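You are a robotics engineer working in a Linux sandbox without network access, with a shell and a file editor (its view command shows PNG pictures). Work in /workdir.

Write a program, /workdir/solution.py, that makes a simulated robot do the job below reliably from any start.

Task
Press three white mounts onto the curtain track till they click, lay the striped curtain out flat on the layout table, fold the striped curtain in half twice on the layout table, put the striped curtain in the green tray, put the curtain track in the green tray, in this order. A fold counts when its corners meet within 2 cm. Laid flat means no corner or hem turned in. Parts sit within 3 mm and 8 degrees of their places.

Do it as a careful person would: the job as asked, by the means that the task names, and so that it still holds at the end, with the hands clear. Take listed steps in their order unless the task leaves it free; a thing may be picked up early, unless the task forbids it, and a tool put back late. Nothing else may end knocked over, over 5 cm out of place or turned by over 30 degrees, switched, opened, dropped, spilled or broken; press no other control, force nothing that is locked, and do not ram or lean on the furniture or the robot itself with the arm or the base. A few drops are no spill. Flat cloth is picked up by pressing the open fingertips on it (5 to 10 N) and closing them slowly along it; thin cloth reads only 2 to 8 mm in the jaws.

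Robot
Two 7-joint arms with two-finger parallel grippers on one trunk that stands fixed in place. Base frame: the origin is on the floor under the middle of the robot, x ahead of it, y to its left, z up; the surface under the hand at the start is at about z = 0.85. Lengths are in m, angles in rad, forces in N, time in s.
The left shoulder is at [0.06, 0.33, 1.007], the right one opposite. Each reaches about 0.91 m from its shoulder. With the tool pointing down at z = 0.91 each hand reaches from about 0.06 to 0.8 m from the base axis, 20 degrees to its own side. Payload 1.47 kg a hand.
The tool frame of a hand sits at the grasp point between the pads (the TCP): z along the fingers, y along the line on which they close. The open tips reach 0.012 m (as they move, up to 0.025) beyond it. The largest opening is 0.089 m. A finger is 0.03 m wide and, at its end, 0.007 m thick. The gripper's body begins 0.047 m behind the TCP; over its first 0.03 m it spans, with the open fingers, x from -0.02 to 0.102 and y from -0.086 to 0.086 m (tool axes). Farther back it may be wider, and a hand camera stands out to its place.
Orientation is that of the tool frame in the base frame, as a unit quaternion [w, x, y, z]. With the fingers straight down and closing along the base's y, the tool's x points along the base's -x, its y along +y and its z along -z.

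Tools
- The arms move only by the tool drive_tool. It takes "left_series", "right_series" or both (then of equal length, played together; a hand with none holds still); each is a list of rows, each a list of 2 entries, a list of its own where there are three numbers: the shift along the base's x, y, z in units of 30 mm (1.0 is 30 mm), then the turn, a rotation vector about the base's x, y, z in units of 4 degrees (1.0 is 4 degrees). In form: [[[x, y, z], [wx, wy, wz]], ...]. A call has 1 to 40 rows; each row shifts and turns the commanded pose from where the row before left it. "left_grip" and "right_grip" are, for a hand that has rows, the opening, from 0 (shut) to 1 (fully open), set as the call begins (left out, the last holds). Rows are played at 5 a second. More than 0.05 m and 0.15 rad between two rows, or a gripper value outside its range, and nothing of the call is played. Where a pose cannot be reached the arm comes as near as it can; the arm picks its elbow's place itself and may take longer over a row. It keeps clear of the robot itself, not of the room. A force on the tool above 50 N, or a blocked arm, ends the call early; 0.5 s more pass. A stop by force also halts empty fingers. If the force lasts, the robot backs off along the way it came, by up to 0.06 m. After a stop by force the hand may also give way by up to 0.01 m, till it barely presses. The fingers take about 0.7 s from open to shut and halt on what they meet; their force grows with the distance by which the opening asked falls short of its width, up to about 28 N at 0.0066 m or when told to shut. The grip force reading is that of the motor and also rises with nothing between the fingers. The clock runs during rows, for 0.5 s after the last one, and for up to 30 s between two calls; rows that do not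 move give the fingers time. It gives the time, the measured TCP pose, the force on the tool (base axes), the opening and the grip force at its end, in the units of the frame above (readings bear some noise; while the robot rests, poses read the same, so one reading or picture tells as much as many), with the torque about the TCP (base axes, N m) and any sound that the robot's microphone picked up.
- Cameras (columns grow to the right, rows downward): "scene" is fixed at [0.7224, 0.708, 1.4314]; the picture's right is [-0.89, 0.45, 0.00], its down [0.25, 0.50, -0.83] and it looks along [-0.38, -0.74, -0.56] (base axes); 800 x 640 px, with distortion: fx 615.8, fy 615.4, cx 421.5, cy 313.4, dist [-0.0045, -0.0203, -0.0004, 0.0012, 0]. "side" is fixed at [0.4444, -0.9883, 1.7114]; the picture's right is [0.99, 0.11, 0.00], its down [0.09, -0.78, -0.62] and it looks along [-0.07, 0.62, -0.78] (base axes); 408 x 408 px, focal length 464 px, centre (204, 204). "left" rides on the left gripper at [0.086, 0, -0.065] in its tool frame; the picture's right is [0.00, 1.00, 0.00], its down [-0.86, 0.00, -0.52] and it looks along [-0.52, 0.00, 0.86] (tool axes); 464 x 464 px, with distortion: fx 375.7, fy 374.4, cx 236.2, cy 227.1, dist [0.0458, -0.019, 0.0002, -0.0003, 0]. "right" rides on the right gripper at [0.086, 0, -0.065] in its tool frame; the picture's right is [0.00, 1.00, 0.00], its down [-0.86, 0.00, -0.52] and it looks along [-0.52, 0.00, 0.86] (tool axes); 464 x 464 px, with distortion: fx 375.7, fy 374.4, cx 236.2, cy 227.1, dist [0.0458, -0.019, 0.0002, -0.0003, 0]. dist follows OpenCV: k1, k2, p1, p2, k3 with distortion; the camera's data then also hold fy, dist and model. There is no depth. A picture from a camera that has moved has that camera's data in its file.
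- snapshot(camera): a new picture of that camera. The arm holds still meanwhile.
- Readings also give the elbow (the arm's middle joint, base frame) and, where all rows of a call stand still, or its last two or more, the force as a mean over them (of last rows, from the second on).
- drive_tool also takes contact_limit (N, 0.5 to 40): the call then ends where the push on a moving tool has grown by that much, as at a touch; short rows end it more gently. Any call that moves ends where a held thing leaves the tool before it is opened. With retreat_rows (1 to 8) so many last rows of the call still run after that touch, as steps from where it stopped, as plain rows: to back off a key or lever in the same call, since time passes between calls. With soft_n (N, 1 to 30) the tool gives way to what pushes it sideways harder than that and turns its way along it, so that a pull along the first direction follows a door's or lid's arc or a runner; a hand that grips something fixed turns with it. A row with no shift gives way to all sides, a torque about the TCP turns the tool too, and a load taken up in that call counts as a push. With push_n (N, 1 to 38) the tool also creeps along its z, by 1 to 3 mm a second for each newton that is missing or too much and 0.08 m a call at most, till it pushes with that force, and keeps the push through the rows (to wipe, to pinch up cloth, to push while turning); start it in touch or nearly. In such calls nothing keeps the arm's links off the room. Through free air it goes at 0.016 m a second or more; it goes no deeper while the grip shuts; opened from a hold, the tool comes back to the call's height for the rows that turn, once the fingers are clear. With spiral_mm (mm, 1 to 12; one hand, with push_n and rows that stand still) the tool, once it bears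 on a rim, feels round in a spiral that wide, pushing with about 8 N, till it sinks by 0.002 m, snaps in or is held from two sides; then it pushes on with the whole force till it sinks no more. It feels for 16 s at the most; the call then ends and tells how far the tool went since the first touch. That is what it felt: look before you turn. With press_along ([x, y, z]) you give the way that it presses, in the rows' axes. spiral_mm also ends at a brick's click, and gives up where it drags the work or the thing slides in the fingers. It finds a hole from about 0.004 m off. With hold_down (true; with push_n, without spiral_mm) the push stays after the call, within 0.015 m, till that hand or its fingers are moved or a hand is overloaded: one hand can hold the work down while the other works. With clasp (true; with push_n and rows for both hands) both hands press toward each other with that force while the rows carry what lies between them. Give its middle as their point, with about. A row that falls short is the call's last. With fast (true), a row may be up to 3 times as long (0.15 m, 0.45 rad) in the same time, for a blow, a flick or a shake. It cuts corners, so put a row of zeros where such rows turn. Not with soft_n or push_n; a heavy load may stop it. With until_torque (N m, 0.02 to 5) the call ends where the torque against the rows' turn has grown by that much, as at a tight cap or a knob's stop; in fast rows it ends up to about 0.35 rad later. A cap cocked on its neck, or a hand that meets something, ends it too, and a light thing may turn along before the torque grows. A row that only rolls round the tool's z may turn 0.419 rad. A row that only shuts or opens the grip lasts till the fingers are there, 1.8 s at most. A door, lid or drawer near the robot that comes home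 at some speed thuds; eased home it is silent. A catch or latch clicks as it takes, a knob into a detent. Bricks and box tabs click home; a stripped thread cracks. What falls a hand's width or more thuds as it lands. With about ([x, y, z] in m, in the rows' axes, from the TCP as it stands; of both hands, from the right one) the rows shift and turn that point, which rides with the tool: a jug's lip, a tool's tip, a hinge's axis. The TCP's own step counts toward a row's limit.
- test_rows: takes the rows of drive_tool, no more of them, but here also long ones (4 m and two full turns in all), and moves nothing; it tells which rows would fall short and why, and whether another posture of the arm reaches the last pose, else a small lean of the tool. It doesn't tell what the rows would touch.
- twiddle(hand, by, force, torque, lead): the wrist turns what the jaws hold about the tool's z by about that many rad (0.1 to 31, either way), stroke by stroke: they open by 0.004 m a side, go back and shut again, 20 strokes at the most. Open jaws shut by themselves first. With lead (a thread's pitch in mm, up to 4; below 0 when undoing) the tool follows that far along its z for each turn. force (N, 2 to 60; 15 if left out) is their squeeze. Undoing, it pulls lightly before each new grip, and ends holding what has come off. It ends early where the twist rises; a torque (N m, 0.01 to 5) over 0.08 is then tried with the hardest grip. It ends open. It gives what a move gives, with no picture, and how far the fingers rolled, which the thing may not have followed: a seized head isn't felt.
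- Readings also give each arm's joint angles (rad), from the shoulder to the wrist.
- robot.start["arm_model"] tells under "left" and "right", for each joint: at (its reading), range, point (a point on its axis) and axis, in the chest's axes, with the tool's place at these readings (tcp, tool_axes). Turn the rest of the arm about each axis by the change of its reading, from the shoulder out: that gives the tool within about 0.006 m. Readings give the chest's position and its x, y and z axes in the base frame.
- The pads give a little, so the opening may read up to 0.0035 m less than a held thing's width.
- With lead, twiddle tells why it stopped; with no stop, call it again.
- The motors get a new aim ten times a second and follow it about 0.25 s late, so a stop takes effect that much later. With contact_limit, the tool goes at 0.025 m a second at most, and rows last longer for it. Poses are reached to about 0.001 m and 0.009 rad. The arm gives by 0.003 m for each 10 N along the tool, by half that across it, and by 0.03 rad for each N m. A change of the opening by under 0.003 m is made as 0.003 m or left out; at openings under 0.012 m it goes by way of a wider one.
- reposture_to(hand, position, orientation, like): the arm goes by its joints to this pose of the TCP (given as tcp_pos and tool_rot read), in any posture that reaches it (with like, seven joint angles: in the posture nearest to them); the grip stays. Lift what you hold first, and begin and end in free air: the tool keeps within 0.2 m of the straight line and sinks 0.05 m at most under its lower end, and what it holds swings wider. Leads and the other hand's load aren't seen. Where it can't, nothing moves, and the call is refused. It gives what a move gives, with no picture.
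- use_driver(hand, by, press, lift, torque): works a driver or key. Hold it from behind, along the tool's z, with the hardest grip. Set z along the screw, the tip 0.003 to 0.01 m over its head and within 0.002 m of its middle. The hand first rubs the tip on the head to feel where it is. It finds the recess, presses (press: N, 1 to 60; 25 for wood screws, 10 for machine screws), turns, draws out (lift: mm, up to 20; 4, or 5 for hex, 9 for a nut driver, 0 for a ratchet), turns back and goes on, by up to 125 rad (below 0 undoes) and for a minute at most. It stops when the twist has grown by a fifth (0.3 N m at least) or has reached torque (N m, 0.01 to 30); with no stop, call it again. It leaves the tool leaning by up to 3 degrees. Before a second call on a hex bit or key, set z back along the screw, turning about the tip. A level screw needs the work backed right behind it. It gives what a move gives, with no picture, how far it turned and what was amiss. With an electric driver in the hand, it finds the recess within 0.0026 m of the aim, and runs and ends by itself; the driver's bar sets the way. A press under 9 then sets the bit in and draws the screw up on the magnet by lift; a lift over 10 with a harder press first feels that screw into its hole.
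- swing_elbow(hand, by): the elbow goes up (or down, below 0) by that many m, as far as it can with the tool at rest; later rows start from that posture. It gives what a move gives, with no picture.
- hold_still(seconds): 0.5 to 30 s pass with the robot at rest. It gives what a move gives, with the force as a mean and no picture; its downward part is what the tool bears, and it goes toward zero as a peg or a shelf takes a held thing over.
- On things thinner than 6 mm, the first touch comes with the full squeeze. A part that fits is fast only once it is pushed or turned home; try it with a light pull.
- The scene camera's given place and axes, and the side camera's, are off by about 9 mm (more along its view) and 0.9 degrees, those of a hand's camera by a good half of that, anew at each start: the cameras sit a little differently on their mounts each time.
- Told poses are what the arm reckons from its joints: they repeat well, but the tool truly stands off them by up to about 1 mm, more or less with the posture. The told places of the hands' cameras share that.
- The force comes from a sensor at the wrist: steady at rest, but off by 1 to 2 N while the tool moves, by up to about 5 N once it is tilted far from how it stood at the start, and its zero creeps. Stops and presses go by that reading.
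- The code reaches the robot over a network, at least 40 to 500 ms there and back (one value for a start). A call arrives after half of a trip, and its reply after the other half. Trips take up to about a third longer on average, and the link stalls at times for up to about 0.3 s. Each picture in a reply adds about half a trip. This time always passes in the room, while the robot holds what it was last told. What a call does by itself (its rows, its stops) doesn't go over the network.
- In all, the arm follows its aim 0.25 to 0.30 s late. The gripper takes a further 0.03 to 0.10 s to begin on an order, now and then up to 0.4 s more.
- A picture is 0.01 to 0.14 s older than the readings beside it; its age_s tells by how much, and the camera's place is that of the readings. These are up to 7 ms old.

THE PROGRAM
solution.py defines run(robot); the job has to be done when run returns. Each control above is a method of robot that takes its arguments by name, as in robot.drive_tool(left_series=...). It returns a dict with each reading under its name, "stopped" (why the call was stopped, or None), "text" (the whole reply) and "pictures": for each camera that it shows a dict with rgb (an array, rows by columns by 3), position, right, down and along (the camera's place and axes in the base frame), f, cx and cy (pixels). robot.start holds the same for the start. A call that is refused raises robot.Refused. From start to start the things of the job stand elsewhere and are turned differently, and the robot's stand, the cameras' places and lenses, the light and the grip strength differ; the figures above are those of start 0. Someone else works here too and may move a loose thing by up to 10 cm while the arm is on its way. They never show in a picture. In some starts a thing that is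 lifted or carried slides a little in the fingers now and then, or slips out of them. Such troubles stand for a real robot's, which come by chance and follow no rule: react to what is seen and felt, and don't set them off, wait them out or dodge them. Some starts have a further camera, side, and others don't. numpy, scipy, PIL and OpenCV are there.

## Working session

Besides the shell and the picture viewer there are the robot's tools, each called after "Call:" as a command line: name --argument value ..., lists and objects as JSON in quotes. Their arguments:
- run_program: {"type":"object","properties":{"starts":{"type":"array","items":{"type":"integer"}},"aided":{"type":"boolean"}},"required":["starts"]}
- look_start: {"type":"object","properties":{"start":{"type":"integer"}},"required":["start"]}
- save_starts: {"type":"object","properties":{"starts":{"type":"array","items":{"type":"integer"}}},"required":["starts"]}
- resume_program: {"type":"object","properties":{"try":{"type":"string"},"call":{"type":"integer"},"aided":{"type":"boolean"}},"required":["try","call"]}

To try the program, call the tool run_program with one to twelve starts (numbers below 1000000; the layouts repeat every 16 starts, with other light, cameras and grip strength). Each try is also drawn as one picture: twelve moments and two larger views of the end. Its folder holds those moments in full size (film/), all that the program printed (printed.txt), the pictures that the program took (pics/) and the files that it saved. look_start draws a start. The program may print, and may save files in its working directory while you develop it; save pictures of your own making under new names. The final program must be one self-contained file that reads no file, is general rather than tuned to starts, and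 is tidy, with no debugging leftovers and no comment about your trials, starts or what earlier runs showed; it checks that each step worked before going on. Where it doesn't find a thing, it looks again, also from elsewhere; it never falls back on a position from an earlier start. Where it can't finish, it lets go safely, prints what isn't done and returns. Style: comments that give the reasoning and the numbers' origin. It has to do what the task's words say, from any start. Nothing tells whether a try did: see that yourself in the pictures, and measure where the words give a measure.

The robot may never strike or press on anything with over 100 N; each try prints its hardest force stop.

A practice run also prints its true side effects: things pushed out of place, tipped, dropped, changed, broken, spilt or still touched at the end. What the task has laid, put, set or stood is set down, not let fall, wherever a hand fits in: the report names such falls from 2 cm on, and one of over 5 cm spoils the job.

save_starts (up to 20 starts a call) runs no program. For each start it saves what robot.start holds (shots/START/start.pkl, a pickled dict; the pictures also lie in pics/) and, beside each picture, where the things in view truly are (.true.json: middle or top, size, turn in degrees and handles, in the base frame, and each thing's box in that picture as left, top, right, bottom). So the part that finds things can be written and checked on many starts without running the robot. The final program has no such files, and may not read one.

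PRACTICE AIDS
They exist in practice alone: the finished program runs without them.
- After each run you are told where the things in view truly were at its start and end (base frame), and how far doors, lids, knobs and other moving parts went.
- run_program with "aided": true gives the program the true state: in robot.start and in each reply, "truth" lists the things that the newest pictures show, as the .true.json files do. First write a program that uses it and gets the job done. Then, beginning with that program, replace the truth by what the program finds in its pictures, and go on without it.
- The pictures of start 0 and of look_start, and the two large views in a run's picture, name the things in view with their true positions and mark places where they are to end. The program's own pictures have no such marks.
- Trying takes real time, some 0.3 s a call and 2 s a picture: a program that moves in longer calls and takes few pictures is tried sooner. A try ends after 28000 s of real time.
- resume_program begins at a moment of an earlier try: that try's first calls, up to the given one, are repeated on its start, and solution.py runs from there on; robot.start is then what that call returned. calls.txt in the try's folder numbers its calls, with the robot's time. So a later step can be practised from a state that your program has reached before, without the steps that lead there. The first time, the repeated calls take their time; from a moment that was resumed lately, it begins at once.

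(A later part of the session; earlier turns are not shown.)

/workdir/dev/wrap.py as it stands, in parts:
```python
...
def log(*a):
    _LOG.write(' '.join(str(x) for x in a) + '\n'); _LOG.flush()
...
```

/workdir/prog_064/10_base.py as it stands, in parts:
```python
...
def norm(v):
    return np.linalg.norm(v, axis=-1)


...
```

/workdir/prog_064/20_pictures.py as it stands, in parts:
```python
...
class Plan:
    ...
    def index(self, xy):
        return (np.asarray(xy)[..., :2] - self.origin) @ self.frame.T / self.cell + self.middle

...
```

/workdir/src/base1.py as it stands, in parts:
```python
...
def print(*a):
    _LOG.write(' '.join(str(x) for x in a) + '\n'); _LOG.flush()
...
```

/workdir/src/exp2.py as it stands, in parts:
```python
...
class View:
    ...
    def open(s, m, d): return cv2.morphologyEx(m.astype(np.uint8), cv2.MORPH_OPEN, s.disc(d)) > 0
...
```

```bash
cd /workdir/dev; cat ls.py; python3 ls.py 066_start16 | cut -c1-220 | head -150
```

```text
# compact log: ls.py run [from_call to_call] ; flags: -a all calls, -c curtain truth only
import sys, re
args = [a for a in sys.argv[1:] if not a.startswith('-')]; fl = ''.join(a for a in sys.argv[1:] if a.startswith('-'))
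lo, hi = (int(args[1]), int(args[2])) if len(args) > 2 else (0, 9999)
n = 0; last = {}
def short(l):
    l = re.sub(r'array\(|np\.float64\(|Pose\(p=|Track\(centre=|\)|lean=|angle=|\'', '', l)
    l = re.sub(r'(\d\.\d{4})\d+', r'\1', l); l = re.sub(r'\[-?0\.,? +-?0\.\]', '', l)
    l = re.sub(r'stopped in row \d+ \((\w)\w+ hand: ', r'STOP \1 ', l); l = l.replace('the force on the tool changed by as much as was asked; the c', 'touch').replace('the force on the tool changed by as much as was asked; the', 'touch')
    l = re.sub(r' real \d+', '', l); l = re.sub(r'(left|right)_grip', 'g', l); l = re.sub(r' +', ' ', l).replace(' 0.', ' .').replace('[0.', '[.').replace('-0.', '-.').replace('w0.', 'w.').replace(', ', ' ')
    return l
for l in open(f'/workdir/runs/{args[0]}/log.txt'):
    l = l.rstrip()
    m = re.match(r'\[(\d+) ', l)
    if m: n = int(m.group(1))
    if l.startswith('   J') and 'j' not in fl: continue
    if l.startswith('   T'):
        key = 'c' if 'T curtain' in l else 'm'
        v = [float(x) for x in re.findall(r'-?\d+\.\d+', re.sub(r'y-?[\d.]+', '', l))] + [int(t) / 5000 for t in re.findall(r' t(\d+);', l)]
        if key in last and len(last[key]) == len(v) and max([abs(a - b) for a, b in zip(v, last[key])] + [0]) < 0.0025: continue
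        if 'a' not in fl and not pending: continue
        last[key] = v
        if lo <= n <= hi and not ('c' in fl and key == 'm') and not ('m' in fl and key == 'c'): print('  ', short(re.sub(r' y-?[\d.]+ t0;', ';', l).replace('mount ', '')))
        continue
    if m:
        pending = 'snaps' in l or 'stopped' in l or 'heard' in l
        if 'a' not in fl and not ('heard' in l or ('stopped' in l and 'changed by as much' not in l)): continue
        l = re.sub(r'\| [lr] \[[^\]]*, 1\.\d+\] F\[[^\]]*\] w[\d.]+ gf[0-4]\.\d', '', l)
    if l.startswith(('> survey', '> find', '> look', '< take True', '< pinch True', 'PRESSVAR', '< seat True', '> inspect', '< inspect')): continue
    if lo <= n <= hi: print(f'{n}' if not m else '', short(l)[:330])
    T curtain [[.33 .263 .851] [.237 .146 .857] [.45 .076 .851] [.456 .247 .851]] top .907 open .25
    T track [.461 -.178 .86]; [.642 .292 .861]; [.693 -.101 .861]; [.687 .17 .861];
19 < scene [ .4606 -.1769] 2.8429 loose [([.6863 .1697], ([.6414 .2908], ([.6914 -.1009],] bare [-1 0 1] edge .19
19 > move_track [ .46 -.12] .2617
22 > take left [ .4964 -.1899 .8785] yaw=2.8429 .018 .042
    T track [.522 -.103 .86]; [.642 .292 .861]; [.693 -.101 .861]; [.687 .17 .861];
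36 < scene [ .5209 -.1049] .2606 loose [([.6863 .1693], ([.6413 .2905], ([.6913 -.1009],] bare [-1 0 1] edge .19
36 > move_track [ .52 -.09] .5235
39 > take left [ .5576 -.0953 .8785] yaw=3.4022 [ . -.] .018 .042
 [43 drive l7 {} t=60] STOP l the held thing left the tool; the commanded pose is now the | l [.5535 -.0712 .929] F[.2 -.2 -.3] w.0 gf22.3 
    T track [.516 -.072 .859] y23.0 t90; [.642 .292 .861]; [.693 -.101 .861]; [.687 .17 .861];
49 < scene [ .5142 -.0793] .4015 loose [([.6868 .1695], ([.6418 .2907], ([.6914 -.1009],] bare [-1 0 1] edge .192
49 > fit_one
52 > take left [.6422 .2908 .879 ] yaw=3.1415 .026
55 > seat left [.642  .2911 .8792] yaw=3.1475 [ .  -.004]
56 < find_held_mount [.0003 .0006 . ]
    T track [.516 -.072 .859] y23.0 t90; [.398 -.1 .897]; [.693 -.101 .861]; [.687 .17 .861];
58 < find_stud None
58 < find_held_mount [.0079 .0004 . ]
58 < seat False
58 > stand_mount left [.642  .2911 .8792] yaw=3.1475 [ .  -.004]
    T track [.516 -.072 .859] y23.0 t90; [.501 .001 .861]; [.693 -.101 .861]; [.687 .17 .861];
69 < scene [ .514  -.0793] .4014 loose [([.6864 .1696], ([.6909 -.1009], ([.4993 .0005],] bare [-1 0 1] edge .19
69 > fit_one
72 > take left [ .5004 -.  .879 ] yaw=2.6179 .026
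75 > seat left [.5004 .0003 .8789] yaw=2.6157 [.0063 .0004]
76 < find_held_mount [-.0006 -.0001 -. ]
    T track [.516 -.072 .859] y23.0 t90; [.399 -.101 .904] y110.0 t1; [.693 -.101 .861]; [.687 .17 .861];
78 < find_stud None
78 < find_held_mount [-.0005 . -. ]
78 < seat False
78 > stand_mount left [.5004 .0003 .8789] yaw=2.6157 [.0063 .0004]
    T track [.516 -.072 .859] y23.0 t90; [.5 .0 .861]; [.693 -.101 .861]; [.687 .17 .861];
89 < scene [ .514  -.0791] .4008 loose [([.6865 .1695], ([.691 -.1008], ([.4982 .0003],] bare [-1 0 1] edge .19
89 > fit_one
92 > take left [ .4998 -.0006 .879 ] yaw=2.6179 .026
95 > seat left [ .4995 -.0002 .8792] yaw=2.6196 [ .0014 -.0024]
96 < find_held_mount [.0005 .0002 . ]
    T track [.516 -.072 .859] y23.0 t90; [.398 -.1 .903]; [.693 -.101 .861]; [.687 .17 .861];
98 < find_stud None
98 < find_held_mount [ .0007 -.0003 . ]
98 < seat False
98 > stand_mount left [ .4995 -.0002 .8792] yaw=2.6196 [ .0014 -.0024]
    T track [.516 -.072 .859] y23.0 t90; [.501 .0 .861]; [.693 -.101 .861]; [.687 .17 .861];
109 < scene [ .5141 -.0793] .4012 loose [([.6865 .1692], ([.6913 -.101], ([.4996 -.0],] bare [-1 0 1] edge .19
109 > fit_one
112 > take right [.4996 .0003 .879 ] yaw=-2.6179 .026
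115 > seat right [ .4997 -.0001 .8791] yaw=-2.6113 [ .0049 -.0028]
116 < find_held_mount [-.0005 -. -. ]
    T track [.516 -.072 .859] y23.0 t90; [.418 -.147 .903]; [.693 -.101 .861]; [.687 .17 .861];
118 < find_stud None
118 < find_held_mount [ .0002 -.0011 -. ]
118 < seat False
118 > stand_mount right [ .4997 -.0001 .8791] yaw=-2.6113 [ .0049 -.0028]
    T track [.516 -.072 .859] y23.0 t90; [.501 -.181 .861]; [.693 -.101 .861]; [.687 .17 .861];
129 < scene [ .5195 -.0768] .4013 loose [([.6862 .1699], ([.6911 -.1008], ([.4991 -.1808],] bare [-1 0 1] edge .19
129 > fit_one
132 > take right [ .4995 -.1806 .879 ] yaw=-2.8797 .026
135 > seat right [ .4991 -.1806 .879 ] yaw=-2.8767 [ .0065 -.0032]
136 < find_held_mount [. .0001 . ]
    T track [.516 -.072 .859] y23.0 t90; [.404 -.1 .903] y76.0 t1; [.693 -.101 .861]; [.687 .17 .861];
138 < find_stud None
138 < find_held_mount [ .0016 -.0001 -. ]
138 < seat False
138 > stand_mount right [ .4991 -.1806 .879 ] yaw=-2.8767 [ .0065 -.0032]
    T track [.516 -.072 .859] y23.0 t90; [.501 -.182 .861] y76.0 t1; [.693 -.101 .861]; [.687 .17 .861];
149 < scene [ .514  -.0793] .4012 loose [([.6864 .1697], ([.6912 -.101], ([.4991 -.1821],] bare [-1 0 1] edge .19
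149 > fit_one
152 > take right [ .4994 -.1818 .879 ] yaw=-2.8797 .026
155 > seat right [ .499  -.1815 .88 ] yaw=-2.8767 [-.0025 .0037]
156 < find_held_mount [ .0004 .0004 -. ]
    T track [.516 -.072 .859] y23.0 t90; [.4 -.102 .902]; [.693 -.101 .861]; [.687 .17 .861];
158 < find_stud None
158 < find_held_mount [ .0005 -. -. ]
158 < seat False
158 > stand_mount right [ .499  -.1815 .88 ] yaw=-2.8767 [-.0025 .0037]
    T track [.516 -.072 .859] y23.0 t90; [.501 -.181 .861]; [.693 -.101 .861]; [.687 .17 .861];
169 < scene [ .5195 -.0769] .4017 loose [([.6865 .1695], ([.4993 -.1814], ([.6912 -.1009],] bare [-1 0 1] edge .192
169 > fit_one
172 > take right [ .4995 -.181  .879 ] yaw=-2.8797 .026
175 > seat right [ .4995 -.1808 .8789] yaw=-2.8829 [.0017 .0022]
176 < find_held_mount [-.0008 .0002 -. ]
    T track [.516 -.072 .859] y23.0 t90; [.404 -.1 .903]; [.693 -.101 .861]; [.687 .17 .861];
178 < find_stud None
178 < find_held_mount [.0003 .0003 . ]
178 < seat False
178 > stand_mount right [ .4995 -.1808 .8789] yaw=-2.8829 [.0017 .0022]
    T track [.516 -.072 .859] y23.0 t90; [.501 -.181 .861]; [.693 -.101 .861]; [.687 .17 .861];
189 < scene [ .5196 -.0771] .4021 loose [([.6862 .1696], ([.6913 -.101], ([.4992 -.181],] bare [-1 0 1] edge .192
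189 > fit_one
192 > take right [ .4994 -.1807 .879 ] yaw=-2.8797 .026
195 > seat right [ .4993 -.1808 .8787] yaw=-2.8787 [ .0042 -.0015]
196 < find_held_mount [-.0002 .0002 . ]
    T track [.516 -.072 .859] y23.0 t90; [.406 -.1 .903]; [.693 -.101 .861]; [.687 .17 .861];
198 < find_stud None
198 < find_held_mount [ .0005 .0001 -. ]
198 < seat False
198 > stand_mount right [ .4993 -.1808 .8787] yaw=-2.8787 [ .0042 -.0015]
    T track [.516 -.072 .859] y23.0 t90; [.501 -.181 .861]; [.693 -.101 .861]; [.687 .17 .861];
209 < scene [ .5143 -.0795] .4025 loose [([.6861 .1697], ([.4994 -.1811], ([.6914 -.1012],] bare [-1 0 1] edge .19
209 > fit_one
212 > take right [ .4998 -.1805 .879 ] yaw=-2.8797 .026
215 > seat right [ .5001 -.1804 .8795] yaw=-2.8787 [-.0022 .0017]
216 < find_held_mount [-.0011 .0002 . ]
    T track [.516 -.072 .859] y23.0 t90; [.4 -.104 .903]; [.693 -.101 .861]; [.687 .17 .861];
218 < find_stud None
218 < find_held_mount [ .0002 .0003 -. ]
218 < seat False
218 > stand_mount right [ .5001 -.1804 .8795] yaw=-2.8787 [-.0022 .0017]
    T track [.516 -.072 .859] y23.0 t90; [.501 -.18 .861]; [.693 -.101 .861]; [.687 .17 .861];
228 END cpu 24.6047
```

```bash
cd /workdir/dev; python3 ls.py 066_start3 | cut -c1-220 | head -120; ls ../runs/066_start16/pics | head -40
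```

```text
    T curtain [[.503 .311 .851] [.395 .213 .851] [.615 .116 .851] [.593 .3 .851]] top .906 open .25
    T track [.748 -.176 .86]; [.738 .171 .861]; [.525 -.139 .861]; [.64 -.133 .861];
16 < scene [ .7447 -.1763] 1.8043 loose [([.7362 .1687], ([.5223 -.1385], ([.6366 -.1329],] bare [-1 0 1] edge .25
16 > move_track [ .54 -.03] .2617
19 > take right [ .7341 -.1398 .8806] yaw=-1.3372 [.1459 .0347] .018 .032
25 < take False
    T track [.72 -.253 .86]; [.738 .171 .861]; [.525 -.139 .861]; [.64 -.133 .861];
31 < scene [ .7168 -.2533] 1.8010 loose [([.7363 .1689], ([.5229 -.1389], ([.6373 -.1334],] bare [-1 0 1] edge .25
31 > move_track [ .52 -.06] .2617
36 > take right [ .7097 -.2159 .8785] yaw=-4.4821 .018 .042
    T track [.521 -.06 .86]; [.738 .171 .861]; [.525 -.139 .861]; [.64 -.133 .861];
51 < scene [ .5181 -.0591] .2605 loose [([.7363 .169], ([.5227 -.1387], ([.6368 -.1331],] bare [-1 1] edge .25
51 > fit_one
54 > take right [ .5242 -.1385 .879 ] yaw=-2.8797 .026
57 > seat right [ .5237 -.1386 .879 ] yaw=-2.8787 [-.002  -.0003]
58 < find_held_mount [ .0001 -.0009 . ]
    T track [.521 -.06 .86]; [.738 .171 .861]; [.413 -.112 .903] y-179.0 t1; [.64 -.133 .861];
60 < find_stud [ .408 -.0894]
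60 < find_held_mount [ .0019 -.0014 . ]
61 > press right [ .4081 -.0899 .891 ] yaw=-1.3102 
    T track [.521 -.06 .86]; [.738 .171 .861]; [.409 -.089 .879]; [.64 -.133 .861];
 [63 drive r1 {push_n: 25 spiral_mm: 4} t=85] STOP r it sank and bears again or is held from two sides; the com the right tool went since the first touch: [-.0005 .0006 -.0059] heard: snap | r [.4091 -.0891 .8942] F[-.1 
    T track [.52 -.059 .86]; [.738 .171 .861]; [.409 -.088 .873]; [.64 -.133 .861];
63 < press True
71 < scene [ .5175 -.0581] .2553 loose [([.7363 .1688], ([.637 -.1333],] bare [1] edge .25
71 > fit_one
74 > take right [ .6382 -.1326 .879 ] yaw=-2.8797 .026
79 > seat right [ .6379 -.1325 .8792] yaw=-2.8807 [-.0012 -.0062]
80 < find_held_mount [ .0009 -.0008 -. ]
    T track [.52 -.059 .86]; [.738 .171 .861]; [.409 -.088 .873]; [.635 -.053 .903] y-162.0 t1;
82 < find_stud [ .6294 -.0291]
82 < find_held_mount [ .0021 -.0015 -. ]
83 > press right [ .6294 -.0293 .8912] yaw=-1.3154 
    T track [.52 -.059 .86]; [.738 .171 .861]; [.409 -.088 .873]; [.629 -.028 .881] y-162.0 t1;
 [85 drive r1 {push_n: 25 spiral_mm: 4} t=124] STOP r it sank and bears again or is held from two sides; the com the right tool went since the first touch: [-.0055 .004 -.0088] | r [.6246 -.0251 .8902] F[-.1 -.1 1.0] w.0
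    T track [.524 -.061 .86]; [.738 .171 .861]; [.412 -.09 .873]; [.624 -.024 .873] y-162.0 t6;
    T track [.528 -.065 .86]; [.738 .171 .861]; [.416 -.092 .873]; [.63 -.018 .861] y-156.0 t74;
95 < scene [ .525  -.0648] .2289 loose [([.7363 .1686], ([.6268 -.0122] [-.17 .94 .3]] bare [0 1] edge .25
95 > fit_one
98 > take left [.7371 .1703 .879 ] yaw=2.8797 .026
101 > seat left [.7378 .1705 .8795] yaw=2.8787 [ .0015 -.0042]
102 < find_held_mount [.0004 .0002 . ]
106 < seat False
106 > stand_mount left [.7378 .1705 .8795] yaw=2.8787 [ .0015 -.0042]
    T track [.528 -.065 .86]; [.713 .138 .861]; [.416 -.092 .873]; [.63 -.018 .861] y-156.0 t74;
117 < scene [ .5248 -.0647] .2281 loose [([.7117 .1364],] bare [1] edge .25
117 > fit_one
120 > take left [.713  .1379 .879 ] yaw=2.8797 .026
123 > seat left [.7135 .1372 .8797] yaw=2.8767 [-.002  .0003]
124 < find_held_mount [ .0001 . -. ]
    T track [.528 -.065 .86]; [.631 -.014 .903]; [.416 -.092 .873]; [.63 -.018 .861] y-156.0 t74;
126 < find_stud [ .6391 -.0382]
126 < find_held_mount [.0008 .0001 . ]
130 > press left [ .6393 -.0388 .8917] yaw=1.7989 
    T track [.527 -.065 .86]; [.639 -.038 .879]; [.416 -.092 .873]; [.63 -.018 .861] y-156.0 t74;
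 [132 drive l1 {push_n: 25 spiral_mm: 4} t=189] STOP l it sank and bears again or is held from two sides; the comm the left tool went since the first touch: [-.0005 -.0001 -.0058] heard: snap | l [.639 -.039 .8915] F[-.8
    T track [.527 -.066 .86]; [.639 -.038 .873]; [.416 -.093 .873]; [.63 -.018 .861] y-156.0 t74;
132 < press True
140 < scene [ .525  -.0647] .2357 loose [([.6267 -.012] [-.17 .94 .3]] bare [0] edge .25
140 > fit_one
140 > move_track [ .48 -.06] 2.8797
143 > take left [ .5624 -.0576 .8785] yaw=0.2357 .018 .042
    T track [.483 -.061 .86]; [.594 -.091 .873]; [.372 -.031 .873]; [.63 -.018 .861] y-156.0 t74;
157 < scene [ .4806 -.059 ] 2.8731 loose [([.6263 -.0122] [-.33 .9 .3]] bare [0] edge .25
157 > fit_one
160 > take right [ .6261 -.0049 .8814] yaw=-1.3962 [ .0608 -.3447] .026
163 > stand_mount right [ .6261 -.0051 .8816] yaw=-1.3910 [ .0582 -.3444]
 [165 drive r1 {} t=238] STOP r the held thing left the tool; the commanded pose is now the | r [.5678 -.1644 .8979] F[.7 -.7 2.2] w.0 gf19.3
    T track [.482 -.061 .86]; [.593 -.09 .873]; [.371 -.031 .873]; [.585 -.159 .861];
175 < scene [ .4797 -.0614] 2.8838 loose [([.583 -.1592],] bare [0] edge .25
175 > fit_one
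178 > take right [ .5845 -.1584 .879 ] yaw=-2.8797 .026
181 > seat right [ .5842 -.1581 .8794] yaw=-2.8809 [-.0025 .0037]
182 < find_held_mount [-.0002 -.0009 . ]
    T track [.482 -.061 .86]; [.593 -.09 .873]; [.371 -.031 .873]; [.474 -.085 .903];
184 < find_stud [ .4809 -.0604]
184 < find_held_mount [-.0004 -.0014 -. ]
188 > press right [ .4808 -.0606 .8914] yaw=-1.8285 
    T track [.482 -.06 .86]; [.593 -.09 .873]; [.371 -.03 .873]; [.482 -.06 .879] y-162.0 t1;
 [191 drive r5 {push_n: 25} t=289] heard: snap | r [.4814 -.0604 .8907] F[-8.1 -2.3 25.6] w.0252 gf24.4
    T track [.482 -.059 .86]; [.593 -.09 .873]; [.371 -.029 .873]; [.482 -.059 .873];
191 < press True
199 < scene [ .4796 -.0583] 2.8675 loose [] bare [] edge .25
199 > move_track [ .74 -.41] 1.7707
200 END cpu 22.2875
000_left.json
000_left.png
000_right.json
000_right.png
000_scene.json
000_scene.png
000_side.json
000_side.png
001_left.json
001_left.png
002_right.json
002_right.png
008_left.json
008_left.png
009_right.json
009_right.png
012_left.json
012_left.png
013_right.json
013_right.png
015_left.json
015_left.png
016_right.json
016_right.png
019_left.json
019_left.png
020_right.json
020_right.png
022_right.json
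022_right.png
026_left.json
026_left.png
040_left.json
040_left.png
041_right.json
041_right.png
043_right.json
043_right.png
047_left.json
047_left.png
```

```bash
cd /workdir/dev; cat f4.py; for s in 7 13 14 17 18 20 22 24 25 26; do echo "== $s"; cat ../runs/066_start$s/printed.txt | head -8 | cut -c1-250; done
```

```text
# signed corner offsets (in the frame of the packet) through a fold: f4.py 65.3 [k]
import sys, re, ast, glob, numpy as np
np.set_printoptions(legacy='1.25')
for spec in sys.argv[2:]:
    a, b = spec.split('.'); f = f'/workdir/runs/{int(a):03d}_start{b}/log.txt'
    on = False; k = 0; print(spec, [l.strip() for l in open(f) if l.startswith('VAR')][0])
    for l in open(f):
        if l.startswith('> fold '): k += 1; on = k == int(sys.argv[1]); last = None
        elif l.startswith('> look'): on = False
        if not on: continue
        if l.startswith('['): n = l[1:4]; cur = {h: (np.array(ast.literal_eval(p)) * 1000 - (0, 0, 875), round(float(w) * 1000, 1)) for h, p, w in re.findall(r'\| ([lr]) (\[[^\]]*\]) F\[[^\]]*\] w([\d.]+)', l)}
        if l.startswith('   T curtain'):
            c = np.array(ast.literal_eval(l[l.index('[['):l.index(']]') + 2])) * 1000 - (0, 0, 850)
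            if len(cur) and (last is None or abs(c - last).max() > 12 and (max(w for _, w in cur.values()) < 11 or min(w for _, w in cur.values()) > 20)):
                print('  ', n, ' '.join(f'{h}{p.round().astype(int).tolist()}w{w}' for h, (p, w) in cur.items()), 'c0', c[0].round().astype(int).tolist(), '1-0', (c[1] - c[0]).round().astype(int).tolist(), '2-3', (c[2] - c[3]).round().astype(int).tolist(), '3-0', (c[3] - c[0]).round().astype(int).tolist()); last = c
== 7
parked at 199; 0.038 -0.3 0.005 dlu flaw 0.010; F1 [14, 13]; uF2 [10, 17, 10, 13, 20, 29]; t354; 
   pinched 0.026 w0.0 [[0,1],[0,0],[0,0],[0,0]]  [11, 18, 10, 13, 20, 29]; 
   moved [[0,1],[0,0],[0,0],[0,0]]  [11, 18, 10, 13, 20, 29]; u
   released 1 [[0,1],[0,1],[1,1],[0,1]]  [10, 17, 9, 13, 20, 28]; 
   stroke 1.5 True [[2,1],[1,-2],[2,1],[2,0]]  [13, 17, 7, 13, 22, 27]; tray [21, 15, 8, 13, 30, 26]; True t424
== 13
parked at 229; 0.058 -0.2 0.005 dlususulsusllate
== 14
parked at 256; 0.038 -0.3 0 dlu flaw 0.010; F1 [14, 9]; uF2 [9, 30, 28, 25, 20, 11]; t420; 
   stroke 1.5 False [[0,0],[0,0],[0,0],[0,0]]  [9, 30, 28, 25, 20, 11]; 
   stroke 3 True [[0,0],[0,0],[0,0],[0,0]]  [9, 30, 28, 25, 20, 11]; tray [24, 28, 16, 24, 7, 10]; True t497
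== 17
parked at 184; 0.038 -0.3 0.005 dlu flaw 0.009; F1 [13, 12]; uF2 [14, 41, 28, 32, 19, 14]; t351; 
   stroke 3 False [[1,3],[0,4],[-1,3],[0,4]]  [13, 43, 30, 32, 19, 15]; 
   pinched 0.032 w0.0 [[0,0],[0,0],[0,0],[0,0]]  [13, 43, 30, 32, 19, 15]; 
   moved [[0,0],[0,0],[0,0],[0,0]]  [13, 43, 30, 32, 19, 15]; u
   released 1 [[0,0],[0,-1],[0,0],[0,-1]]  [15, 43, 29, 33, 19, 15]; tray [12, 25, 20, 19, 9, 13]; True t420
== 18
parked at 183; 0.058 -0.2 0.005 dlu flaw 0.010; F1 [12, 8]; F2 [16, 21, 4, 13, 3, 8]; t316; 
   stroke 1.5 False [[0,0],[0,0],[0,0],[0,0]]  [16, 21, 4, 13, 3, 8]; 
   stroke 3 True [[1,0],[1,1],[0,0],[0,1]]  [15, 21, 5, 12, 3, 8]; tray [13, 9, 4, 5, 9, 5]; True t376
== 20
parked at 159; 0.038 -0.3 0 dlu flaw 0.010; F1 [13, 8]; uF2 [13, 72, 59, 34, 21, 38]; t315; 
   pinched 0.026 w0.0 [[0,0],[0,0],[0,0],[0,0]]  [13, 72, 59, 34, 21, 38]; 
   moved [[0,0],[0,0],[0,0],[0,0]]  [13, 72, 59, 34, 21, 38]; u
   released 1 [[0,0],[-2,-3],[0,0],[0,0]]  [17, 72, 55, 34, 18, 38]; 
   stroke 1.5 True [[0,0],[0,0],[0,0],[0,0]]  [17, 72, 55, 34, 18, 38]; tray [15, 77, 63, 35, 21, 42]; True t381
== 22
parked at 249; 0.038 0 0.005 dlu flaw 0.011; F1 [15, 12]; uuF2 [18, 66, 47, 55, 37, 10]; t409; 
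   stroke 3 False [[1,1],[2,5],[0,1],[0,1]]  [14, 66, 52, 56, 41, 10]; 
   pinched 0.032 w0.0 [[0,0],[0,0],[0,0],[0,0]]  [14, 66, 52, 56, 41, 10]; 
   moved [[0,0],[0,0],[0,0],[0,0]]  [14, 66, 52, 56, 41, 10]; 
   released 0 [[0,0],[0,0],[0,0],[0,0]]  [14, 66, 52, 56, 41, 10]; tray [31, 61, 40, 54, 33, 7]; True t465
== 24
parked at 192; 0.038 -0.3 0.005 dlu flaw 0.009; F1 [20, 10]; uF2 [17, 47, 40, 37, 27, 15]; t357; 
   stroke 1.5 False [[0,0],[0,0],[0,0],[0,0]]  [17, 47, 40, 37, 27, 15]; 
   stroke 3 True [[0,0],[0,0],[0,0],[1,0]]  [17, 47, 40, 36, 27, 16]; tray [14, 21, 23, 22, 19, 12]; True t417
== 25
parked at 206; 0.058 -0.2 0.005 dlu flaw 0.009; F1 [11, 7]; F2 [23, 25, 22, 14, 13, 13]; t350; 
   pinched 0.026 w0.0 [[0,0],[1,0],[0,0],[0,0]]  [22, 25, 21, 14, 12, 13]; 
   moved [[0,0],[1,1],[0,0],[0,0]]  [21, 25, 21, 14, 12, 13]; 
   released 0 [[0,0],[1,1],[0,0],[0,0]]  [21, 25, 21, 14, 12, 13]; 
   stroke 1.5 True [[0,0],[0,1],[0,0],[0,0]]  [21, 25, 21, 14, 11, 13]; tray [39, 27, 12, 11, 29, 16]; True t418
== 26
parked at 237; 0.038 -0.3 0 dlu flaw 0.008; F1 [14, 10]; uF2 [15, 42, 27, 33, 18, 10]; t422; 
   stroke 3 False [[1,5],[2,7],[0,6],[0,6]]  [13, 41, 29, 32, 19, 10]; 
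   pinched 0.032 w0.0 [[0,0],[0,0],[0,0],[0,0]]  [13, 41, 29, 32, 19, 10]; 
   moved [[0,0],[0,0],[0,0],[0,0]]  [13, 41, 29, 32, 19, 10]; u
   released 1 [[0,0],[-1,0],[0,0],[0,0]]  [13, 41, 28, 32, 19, 10]; late
```

```bash
cd /workdir/dev; python3 f4.py 2 66.18 66.25 66.7 | cut -c1-200; cat cv.py | head -40
```

```text
66.18 VAR 0.058 -0.2 0.005
   177 l[418, 0, 70]w58.1 r[244, -4, 70]w58.1 c0 [234, 172, 2] 1-0 [-3, -12, 0] 2-3 [3, -8, 0] 3-0 [-7, -333, -1]
   180 l[419, 5, 0]w42.9 r[246, 4, 1]w43.3 c0 [235, 169, 2] 1-0 [-3, -11, 0] 2-3 [2, -7, 0] 3-0 [-7, -316, -1]
   181 l[419, 14, 2]w27.8 r[246, 11, 2]w28.1 c0 [235, 170, 2] 1-0 [-3, -11, 0] 2-3 [3, -7, 0] 3-0 [-4, -303, -1]
   183 l[418, 28, 1]w3.3 r[250, 25, 2]w3.3 c0 [233, 168, 2] 1-0 [-3, -13, 0] 2-3 [0, -1, 1] 3-0 [3, -280, -1]
   185 r[108, 35, 179]w3.0 c0 [119, 24, 28] 1-0 [-5, -9, 17] 2-3 [2, -1, 1] 3-0 [2, -3, 12]
   186 r[109, 35, 108]w3.0 c0 [116, 24, -42] 1-0 [-7, -9, 16] 2-3 [1, -2, 1] 3-0 [3, -3, 11]
   187 l[423, -107, 14]w3.3 r[255, -108, 14]w3.0 c0 [244, 34, 2] 1-0 [-7, -13, 1] 2-3 [-3, -8, 0] 3-0 [-6, -11, -1]
66.25 VAR 0.058 -0.2 0.005
   183 l[418, -1, 70]w58.0 r[244, -5, 70]w58.0 c0 [233, 170, 3] 1-0 [-6, -10, -1] 2-3 [1, -7, 1] 3-0 [-4, -332, -2]
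   186 l[421, 4, 1]w42.8 r[247, 4, 0]w43.2 c0 [233, 169, 3] 1-0 [-6, -10, -1] 2-3 [1, -6, 1] 3-0 [-5, -316, -2]
   187 l[420, 14, 2]w28.3 r[247, 10, 1]w28.3 c0 [230, 169, 3] 1-0 [-6, -10, -1] 2-3 [2, -6, 1] 3-0 [0, -303, -2]
   189 l[420, 28, 2]w8.5 r[251, 24, 1]w3.2 c0 [228, 171, 3] 1-0 [-7, -11, -1] 2-3 [-1, -1, 0] 3-0 [5, -282, -2]
   191 l[112, 204, 178]w8.0 r[111, 36, 177]w2.8 c0 [121, 9, 27] 1-0 [-1, -11, 25] 2-3 [16, -4, 5] 3-0 [-6, 14, 13]
   192 l[111, 205, 108]w8.0 r[111, 36, 108]w2.8 c0 [115, 9, -43] 1-0 [0, -13, 25] 2-3 [11, 8, 4] 3-0 [6, 10, 13]
   193 l[426, -107, 15]w2.8 r[256, -108, 13]w2.8 c0 [231, 36, 2] 1-0 [-12, -21, -1] 2-3 [11, -9, 0] 3-0 [0, -14, -1]
66.7 VAR 0.038 -0.3 0.005
   200 l[511, 0, 71]w38.0 r[338, -4, 70]w37.6 c0 [329, 172, 2] 1-0 [-3, -14, 4] 2-3 [-1, -13, 3] 3-0 [-6, -330, -1]
   205 l[512, 14, 1]w9.2 r[342, 10, 2]w9.6 c0 [331, 173, 2] 1-0 [-3, -14, 4] 2-3 [-1, -9, 3] 3-0 [-3, -307, -1]
   220 l[511, 21, 4]w2.4 r[343, 18, 2]w2.8 c0 [317, 166, 2] 1-0 [-4, -15, 4] 2-3 [-6, -3, 2] 3-0 [3, -275, -1]
   222 l[201, 201, 178]w2.4 r[214, 36, 177]w2.8 c0 [215, 7, 27] 1-0 [-12, -6, 18] 2-3 [4, -16, 16] 3-0 [-2, 15, -2]
   223 l[209, 207, 108]w2.4 r[197, 36, 104]w2.8 c0 [204, 11, -44] 1-0 [-23, -3, 15] 2-3 [3, -16, 17] 3-0 [-1, 14, -3]
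   224 l[520, -105, 18]w2.4 r[351, -106, 13]w2.8 c0 [324, 34, 1] 1-0 [-2, -10, 5] 2-3 [-20, -21, 0] 3-0 [12, 4, 0]
# cv.py size run:n,n ... : top views of the curtain with true corners
from off import *
ims = []; half = float(sys.argv[1]); W = int(os.environ.get('W', 280))
for spec in sys.argv[2:]:
    run, ns = spec.split(':'); a, b = run.split('.'); run = f'{int(a):03d}_start{b}'; ev = {e['n']: e for e in events(run)}
    for n in ns.split(','):
        e = ev[min(k for k in ev if k >= int(n))]; p = epic(e)
        pl = Plan([p], TABLE + 0.002, 0.003, p.position[:2], 0.4); c = pl.xy[largest(pl.closed(orange(pl), 0.03))]; c = (c.min(0) + c.max(0)) / 2
        pl = Plan([p], TABLE + 0.003, 2 * half / W, c, half); im = plan_rgb(pl, [p], TABLE + 0.003)
        if e['curtain'] is not None:
            for q, col in zip(e['curtain'], [(255, 0, 0), (0, 255, 0), (255, 0, 255), (255, 255, 0)]): cv2.circle(im, px(pl, q[:2]), 2, col, -1)
        ims.append(tag(flip(im), p.name))
mont(ims, '/workdir/view/m.png', 1400 // W)
```

```bash
cd /workdir/runs; for r in 058 059 060 061 062 063; do for d in ${r}_start*; do echo "$d $(cat $d/printed.txt | tr '\n' ' ' | cut -c1-210)"; done; done | head -70
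```

```text
058_start11 parked at 177; Not done the curtain is not flat 
058_start12 parked at 224; F1 [49, 21] flaw 0.010; F2 [17, 28, 19] flaw 0.020; t487; in tray True; done 
058_start13 parked at 213; F1 [16, 33] flaw 0.008; F2 [15, 16, 17, 45, 48, 34] flaw 0.013; t382; in tray True; done 
058_start14 parked at 262; F1 [15, 13] flaw 0.009; F2 [14, 34, 31, 29, 15, 27] flaw 0.014; t393; in tray True; done 
058_start15 parked at 206; F1 [8, 41] flaw 0.010; F2 [11, 15, 22, 49, 59, 39] flaw 0.011; t355; late 
058_start16 parked at 293; Not done the curtain is not flat 
058_start17 parked at 299; late 
058_start22 Not done the track is nowhere to be seen 
058_start25 parked at 274; late 
058_start3 parked at 430; F1 [42, 33] flaw 0.020; F2 [38, 74, 41, 59, 37, 64] flaw 0.027; t577; in tray True; done 
058_start5 parked at 175; Not done the curtain is not flat 
058_start7 parked at 207; F1 [12, 11] flaw 0.011; F2 [8, 23, 20, 20, 14, 23] flaw 0.011; t324; F1 [11, 7] flaw 0.009; F2 [15, 24, 21, 26, 21, 4] flaw 0.013; t574; in tray True; done 
059_start0 (0.01, 0.04, 'plain', True, -1) parked at 174; flaw 0.013; flaw 0.014; F1 [24, 9]; F2 [24, 9]; t302 
059_start1 (0.018, 0.045, 'pat', True, 1) parked at 246; flaw 0.011; F1 [21, 7]; F2 [23, 18, 29]; t389 
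059_start10 (0.012, 0.04, 'spread', True, -1) parked at 228; flaw 0.019; flaw 0.023; F1 [33, 19]; F2 [33, 19]; t367 
059_start11 (0.01, 0.04, 'plain', False, -1) parked at 195; flaw 0.026; flaw 0.024; F1 [12, 32]; F2 [71, 39, 35]; t339 
059_start12 (0.018, 0.045, 'pat', False, 1) parked at 182; flaw 0.050; flaw 0.030; flaw 0.028; Not done not flat 
059_start15 (0.012, 0.04, 'spread', False, 1) parked at 200; flaw 0.043; flaw 0.017; F1 [9, 18]; F2 [8, 12, 8]; t367 
059_start2 (0.027, 0.04, 'spread', True, -1) parked at 165; flaw 0.088; flaw 0.093; Not done not flat 
059_start4 (0.012, 0.04, 'spread', True, 1) parked at 151; flaw 0.017; flaw 0.014; F1 [48, 22]; F2 [47, 13, 40]; t317 
059_start5 (0.027, 0.04, 'spread', False, -1) parked at 307; flaw 0.150; Not done not flat 
059_start6 (0.01, 0.04, 'plain', True, 1) parked at 286; flaw 0.013; F1 [19, 11]; F2 [17, 17, 22, 22, 11, 19]; t438 
059_start8 (0.018, 0.045, 'pat', True, -1) parked at 173; flaw 0.017; flaw 0.018; F1 [29, 21]; F2 [29, 21]; t345 
059_start9 (0.027, 0.04, 'spread', True, 1) parked at 195; flaw 0.045; flaw 0.053; flaw 0.033; Not done not flat 
060_start13 (0.056, -1) parked at 179; flaw 0.011; F1 [13, 5]; F2 [34, 35, 19, 30, 12, 13]; t331; tray [34, 40, 20, 37, 17, 11]; True t368 
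060_start14 (0.056, 1) parked at 199; flaw 0.009; F1 [12, 16]; F2 [8, 14, 22, 20, 26, 16]; t371; tray [18, 26, 44, 31, 48, 13]; True t406 
060_start16 (0.064, -1) parked at 181; flaw 0.047; flaw 0.047; flaw 0.046; Not done not flat 
060_start17 (0.056, 1) parked at 197; flaw 0.009; F1 [15, 26]; F2 [46, 113]; t357; tray [54]; False t388 
060_start18 (0.056, -1) parked at 191; flaw 0.010; F1 [9, 12]; F2 [111, 37, 89, 27, 95, 10]; t339; 
060_start20 (0.064, 1) parked at 148; flaw 0.017; flaw 0.007; F1 [14, 35]; F2 [70, 102]; t334; tray [63, 102]; True t364 
060_start22 (0.056, -1) parked at 226; flaw 0.011; F1 [15, 22]; F2 [51, 68, 45, 71, 34, 21]; t363; tray [44, 77, 64, 69, 46, 25]; True t397 
060_start24 (0.056, 1) parked at 182; flaw 0.008; F1 [15, 17]; F2 [51]; t344; 
060_start25 (0.064, -1) parked at 231; Not done not flat 
060_start26 (0.056, 1) parked at 219; flaw 0.009; F1 [12, 33]; F2 [13, 6, 19, 11, 24, 8]; t399; tray [23, 5, 29, 11, 33, 7]; True t435 
060_start3 (0.056, -1) parked at 184; Not done not flat 
060_start7 (0.064, 1) parked at 196; flaw 0.007; F1 [10, 2]; F2 [49, 119]; t350; tray [47, 118]; True t380 
061_start7 [(0.0, {'left': 0, 'right': -2})] F1 [11, 19] top 0.864 open 0.5; [(0.31, {'left': 0, 'right': -1}), (0.32, {'left': -1, 'right': -2})] F2 [28, 18, 33, 13, 33, 5] top 0.87 open 0.27; 
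062_start7 0.013 0.05 [0.0104, 0.0028] [[-12, -5], [19, -3], [24, -6], [-27, -6]]    after [[-9, -5], [13, -7], [23, -5], [-25, -6]] -0.013 0.05 [0.0036, 0.0032] [[-7, 2], [20, 7], [6, 4], [-1, 1]]    after [[-7, 2], [5, 
063_start13 ((0.07, 0.05), 7, 0, 0.5, 0.13, 0.028) parked at 182; flaw 0.016; F1 [25, 7]; F2 [40, 87, 110]; t327; 
063_start14 ((0.04, 0.04), 7, 0, 0, 0, 0.028) parked at 221; flaw 0.007; F1 [25, 11]; F2 [17, 20, 23, 8, 10, 22]; t367; tray [16, 11, 17, 9, 11, 16]; True t400 
063_start16 ((0.056, 0.05), 7, 0, 0.5, 0.16, 0.018) parked at 324; flaw 0.018; flaw 0.021; F1 [19, 3]; F2 [5, 45, 41, 44, 44, 72]; t498; tray [8, 26, 28, 41, 45, 17]; True t527 
063_start17 ((0.07, 0.03), 7, 0, 0, 0.1, 0.018) parked at 183; flaw 0.009; F1 [8, 14]; F2 [7, 12]; t334; 
063_start18 ((0.04, 0.05), 7, 0.003, 0.5, 0.13, 0.028) parked at 164; flaw 0.010; F1 [25, 8]; F2 [37, 105, 72, 71, 55, 53]; t305; tray [97, 80, 18, 14, 85, 68]; True t334 
063_start20 ((0.056, 0.03), 7, 0.003, 0, 0, 0.028) parked at 212; flaw 0.012; F1 [5, 20]; F2 [9, 95]; t344; 
063_start22 ((0.07, 0.04), 7, 0.003, 0.5, 0.16, 0.018) parked at 202; flaw 0.010; F1 [28, 7]; F2 [23, 30, 36, 8, 16, 34]; t339; tray [31, 26, 18, 6, 32, 31]; True t368 
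063_start24 ((0.04, 0.03), 7, 0.003, 0, 0.1, 0.018) parked at 196; flaw 0.009; F1 [21, 9]; F2 [28, 107, 101]; t351; 
063_start25 ((0.056, 0.04), 7, 0.003, 0.5, 0.13, 0.028) parked at 178; flaw 0.009; F1 [20, 58]; F2 [75, 106, 33, 40, 93, 117]; t327; tray [48, 32, 104]; False t360 
063_start26 ((0.07, 0.05), 7, 0.003, 0, 0, 0.028) late 
063_start3 ((0.04, 0.03), 7, 0, 0.5, 0.16, 0.018) parked at 188; Not done not flat 
063_start7 ((0.056, 0.04), 7, 0, 0, 0.1, 0.018) parked at 182; flaw 0.009; F1 [12, 4]; F2 [13, 4, 13, 8, 8, 10]; t323; tray [13, 3, 12, 7, 8, 5]; True t352 
```

```bash
cd /workdir/dev; cat > f6.py <<'EOF'
# table of F2 results: f6.py 065 066
import sys, re, ast, glob, numpy as np
np.set_printoptions(legacy='1.25')
for run in sys.argv[1:]:
  for f in sorted(glob.glob(f'/workdir/runs/{run}_start*/log.txt')):
    var = ([l.strip()[4:] for l in open(f) if l.startswith('VAR')] + [''])[0]
    k = 0; on = False; rec = []
    for l in open(f):
        if l.startswith('> fold '): k += 1; on = True; rec.append(dict(first=None, hang=None, last=None, tries=0, w=None, ws=[]))
        elif l.startswith('> look'): on = False
        if not on: continue
        r = rec[-1]
        if l.startswith('['): cur = {h: (np.array(ast.literal_eval(p)) * 1000 - (0, 0, 875), round(float(w) * 1000, 1)) for h, p, w in re.findall(r'\| ([lr]) (\[[^\]]*\]) F\[[^\]]*\] w([\d.]+)', l)}; line = l
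        if l.startswith('   T curtain'):
            c = np.array(ast.literal_eval(l[l.index('[['):l.index(']]') + 2])) * 1000 - (0, 0, 850)
            if r['first'] is None: r['first'] = c
            if len(cur) == 2 and all(w < 12 for _, w in cur.values()) and 5 < max(p[2] for p, _ in cur.values()) < 16 and 'push_n' not in line and r['hang'] is None: r['ws'].append([w for _, w in cur.values()])
            if c[:, 2].max() < 0 and c[:, 2].min() < -15: r['hang'] = c; r['w'] = [w for _, w in cur.values()]
            r['last'] = c
    I = lambda v: str(np.round(v).astype(int).tolist()).replace(' ', '')
    for i, r in enumerate(rec):
        c0, h, c = r['first'], r['hang'], r['last']
        if h is None or np.linalg.norm(c0[0] - c0[1]) > 60 or np.linalg.norm(c0[0] - c0[3]) < 200: continue
        mp = max(np.linalg.norm(c[i] - c[j]) for i in range(4) for j in range(i))
        print(f.split('/')[-2].replace('_start', '.'), var[:26].ljust(26), 'F1 10', I((c0[1] - c0[0])[:2]), '23', I((c0[2] - c0[3])[:2]), 'w', str(r['ws']).replace(' ', ''), 'hang z', I(h[1:, 2] - h[0, 2]), 'end x', I(c[1:, 0] - c[0, 0]), 'y', I(c[1:, 1] - c[0, 1]), 'max %d' % mp)
EOF
python3 f6.py 063 064 065 066
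```

```text
063.14                            F1 10 [25,3] 23 [-2,10] w [[2.0,3.3]] hang z [7,17,-1] end x [3,20,-1] y [16,1,8] max 23
063.17                            F1 10 [-5,-6] 23 [-13,-1] w [[2.0,2.0]] hang z [67,62,-8] end x [-107,-113,8] y [-70,-65,4] max 139
063.7                            F1 10 [11,-2] 23 [-2,-1] w [[3.2,2.8]] hang z [4,0,-3] end x [12,0,8] y [-1,-4,3] max 13
064.13                            F1 10 [0,-12] 23 [-4,-6] w [[3.2,10.0],[3.2,10.0],[2.7,3.2],[3.2,8.8],[3.2,9.2],[3.2,10.0],[3.2,10.0],[3.2,10.0],[2.7,9.5],[2.7,9.5],[3.6,9.5],[3.6,9.5],[2.7,3.6],[2.4,9.2],[2.4,8.8],[2.0,8.8],[2.0,8.3],[8.0,8.3],[2.7,3.2]] hang z [37,14,-2] end x [35,19,-1] y [-11,32,39] max 61
064.14                            F1 10 [-4,-14] 23 [-1,-9] w [[2.9,2.9],[3.3,2.9],[2.9,9.7],[2.9,9.7],[2.4,9.9],[2.4,9.9],[2.4,9.9],[2.4,9.9],[2.9,3.3],[2.4,3.3],[8.4,3.5],[8.4,3.5],[2.9,3.5],[2.9,3.5],[2.4,2.9],[2.4,2.9],[4.0,3.3],[2.9,3.3],[2.9,3.3]] hang z [35,3,-2] end x [32,4,-4] y [-15,23,8] max 47
064.17                            F1 10 [-3,-10] 23 [0,-10] w [[2.3,3.3],[3.3,3.3],[3.6,9.6],[3.6,9.6],[3.6,9.6],[2.6,8.9],[2.6,9.2],[3.3,3.3],[4.3,3.3],[2.3,2.0],[2.0,3.3],[2.6,2.6],[2.3,3.3]] hang z [31,45,25] end x [-9,-18,-4] y [-28,-46,-27] max 49
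064.18                            F1 10 [0,-11] 23 [1,-6] w [[2.2,1.9],[3.3,3.3],[3.7,10.0],[3.7,10.0],[3.7,9.6],[3.7,10.0],[1.9,3.3],[4.1,9.2],[4.1,9.2],[4.1,9.2],[3.7,9.2],[2.2,9.6],[2.2,9.6],[2.2,9.6],[2.2,9.6],[3.0,9.6],[3.0,9.6],[3.0,9.6],[3.0,9.6],[2.2,3.3],[2.2,3.3]] hang z [16,-3,-18] end x [16,5,-14] y [0,19,26] max 39
064.24                            F1 10 [-3,-13] 23 [-2,-11] w [[3.0,3.3],[3.3,3.3],[1.9,1.9],[3.0,3.3],[3.0,3.3],[1.9,3.3],[6.7,3.3],[2.2,3.3],[3.0,3.3],[3.0,3.3],[3.0,3.3],[3.0,3.3]] hang z [37,-1,-4] end x [-17,11,16] y [-32,-3,4] max 49
064.7                            F1 10 [21,0] 23 [-3,3] w [[2.4,3.2],[2.8,2.8],[2.4,2.8],[2.8,9.2],[2.8,9.2],[2.8,9.6],[2.8,9.6],[2.8,9.6],[6.4,10.0],[2.4,10.0],[2.8,3.6],[2.4,3.2],[2.4,2.4],[2.8,3.2]] hang z [18,3,-17] end x [-1,9,25] y [-14,-3,16] max 40
065.13 0 0.12 ((0, 0), (0, -0.3)) F1 10 [-1,-15] 23 [-2,-8] w [[3.6,7.7]] hang z [19,22,9] end x [-4,-19,-9] y [-19,-24,-11] max 30
065.14 0 0 ((0, 0), (0, -0.3))    F1 10 [-2,-14] 23 [-2,-10] w [[3.5,2.4],[3.5,2.4],[3.5,2.9]] hang z [27,17,9] end x [25,20,9] y [-9,-21,-2] max 29
065.16 0.7 0.12 ((0.3, -0.3), (0, F1 10 [0,-8] 23 [-3,-3] w [[3.5,2.9]] hang z [16,3,-4] end x [-5,-15,-5] y [-15,-9,3] max 18
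065.17 0.7 0 ((0.3, -0.3), (0, 0. F1 10 [-1,0] 23 [-25,3] w [[2.3,2.3],[2.3,2.3],[2.3,3.3]] hang z [19,14,-2] end x [16,15,-3] y [-22,-15,16] max 42
065.18 0 0.12 ((0, 0), (0, -0.3)) F1 10 [-3,-9] 23 [-1,-7] w [[3.0,3.7]] hang z [22,-5,-6] end x [-6,6,11] y [-18,1,5] max 28
065.20 0 0 ((0, 0), (0, -0.3))    F1 10 [-4,-11] 23 [1,-9] w [[3.0,2.3],[3.0,2.3]] hang z [18,7,-4] end x [15,6,-3] y [-10,-14,-4] max 19
065.22 0 0.12 ((0, 0), (0, 0.3))  F1 10 [-3,-10] 23 [-1,-12] w [[2.9,2.5],[2.9,2.5],[2.9,3.6]] hang z [15,-3,-1] end x [-6,-4,6] y [-12,-1,1] max 17
065.24 0 0 ((0, 0), (0, 0.3))     F1 10 [-2,-14] 23 [-3,-11] w [[1.9,3.0]] hang z [26,2,-2] end x [24,5,1] y [-7,-3,8] max 29
065.25 0.7 0.12 ((-0.3, 0.3), (0. F1 10 [-16,-13] 23 [1,-7] w [[2.8,2.8]] hang z [69,66,18] end x [-133,-126,-52] y [-67,-68,-13] max 148
065.26 0.7 0 ((-0.3, 0.3), (0.3,  F1 10 [13,-8] 23 [0,5] w [[2.8,2.8]] hang z [14,10,1] end x [8,12,0] y [3,-4,-4] max 12
066.14 0.038 -0.3 0               F1 10 [0,-14] 23 [-2,-9] w [[2.0,2.4],[2.0,2.9]] hang z [11,24,25] end x [5,-15,-4] y [-7,-27,-25] max 30
066.17 0.038 -0.3 0.005           F1 10 [-4,-11] 23 [-2,-11] w [[2.0,2.0],[2.0,3.3]] hang z [16,30,28] end x [-5,-22,-8] y [-12,-35,-31] max 41
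066.18 0.058 -0.2 0.005           F1 10 [-3,-12] 23 [3,-8] w [[3.3,3.3]] hang z [16,12,11] end x [-7,-9,-5] y [-15,-19,-12] max 21
066.20 0.038 -0.3 0               F1 10 [-3,-13] 23 [1,-8] w [[1.9,1.9],[1.9,1.9],[1.9,2.7]] hang z [16,48,28] end x [-4,-39,-18] y [-13,-61,-29] max 72
066.22 0.038 0 0.005              F1 10 [-2,-15] 23 [-1,-12] w [[2.1,2.1],[2.1,10.1],[2.1,3.2]] hang z [17,45,43] end x [-8,-38,-31] y [-17,-54,-46] max 66
066.24 0.038 -0.3 0.005           F1 10 [4,-17] 23 [-3,-10] w [[1.9,1.9],[1.9,1.9],[1.9,3.3]] hang z [20,33,33] end x [1,-30,-15] y [-14,-37,-34] max 47
066.25 0.058 -0.2 0.005           F1 10 [-6,-10] 23 [1,-7] w [[8.5,2.8]] hang z [25,17,13] end x [-12,10,0] y [-20,-23,-14] max 25
066.26 0.038 -0.3 0               F1 10 [-3,-14] 23 [4,-6] w [[2.1,2.1]] hang z [18,34,30] end x [-6,-22,-14] y [-14,-36,-30] max 42
066.7 0.038 -0.3 0.005           F1 10 [-3,-14] 23 [-1,-13] w [[2.4,2.4],[2.4,2.8]] hang z [15,14,-3] end x [-2,-8,13] y [-9,-16,4] max 29
```

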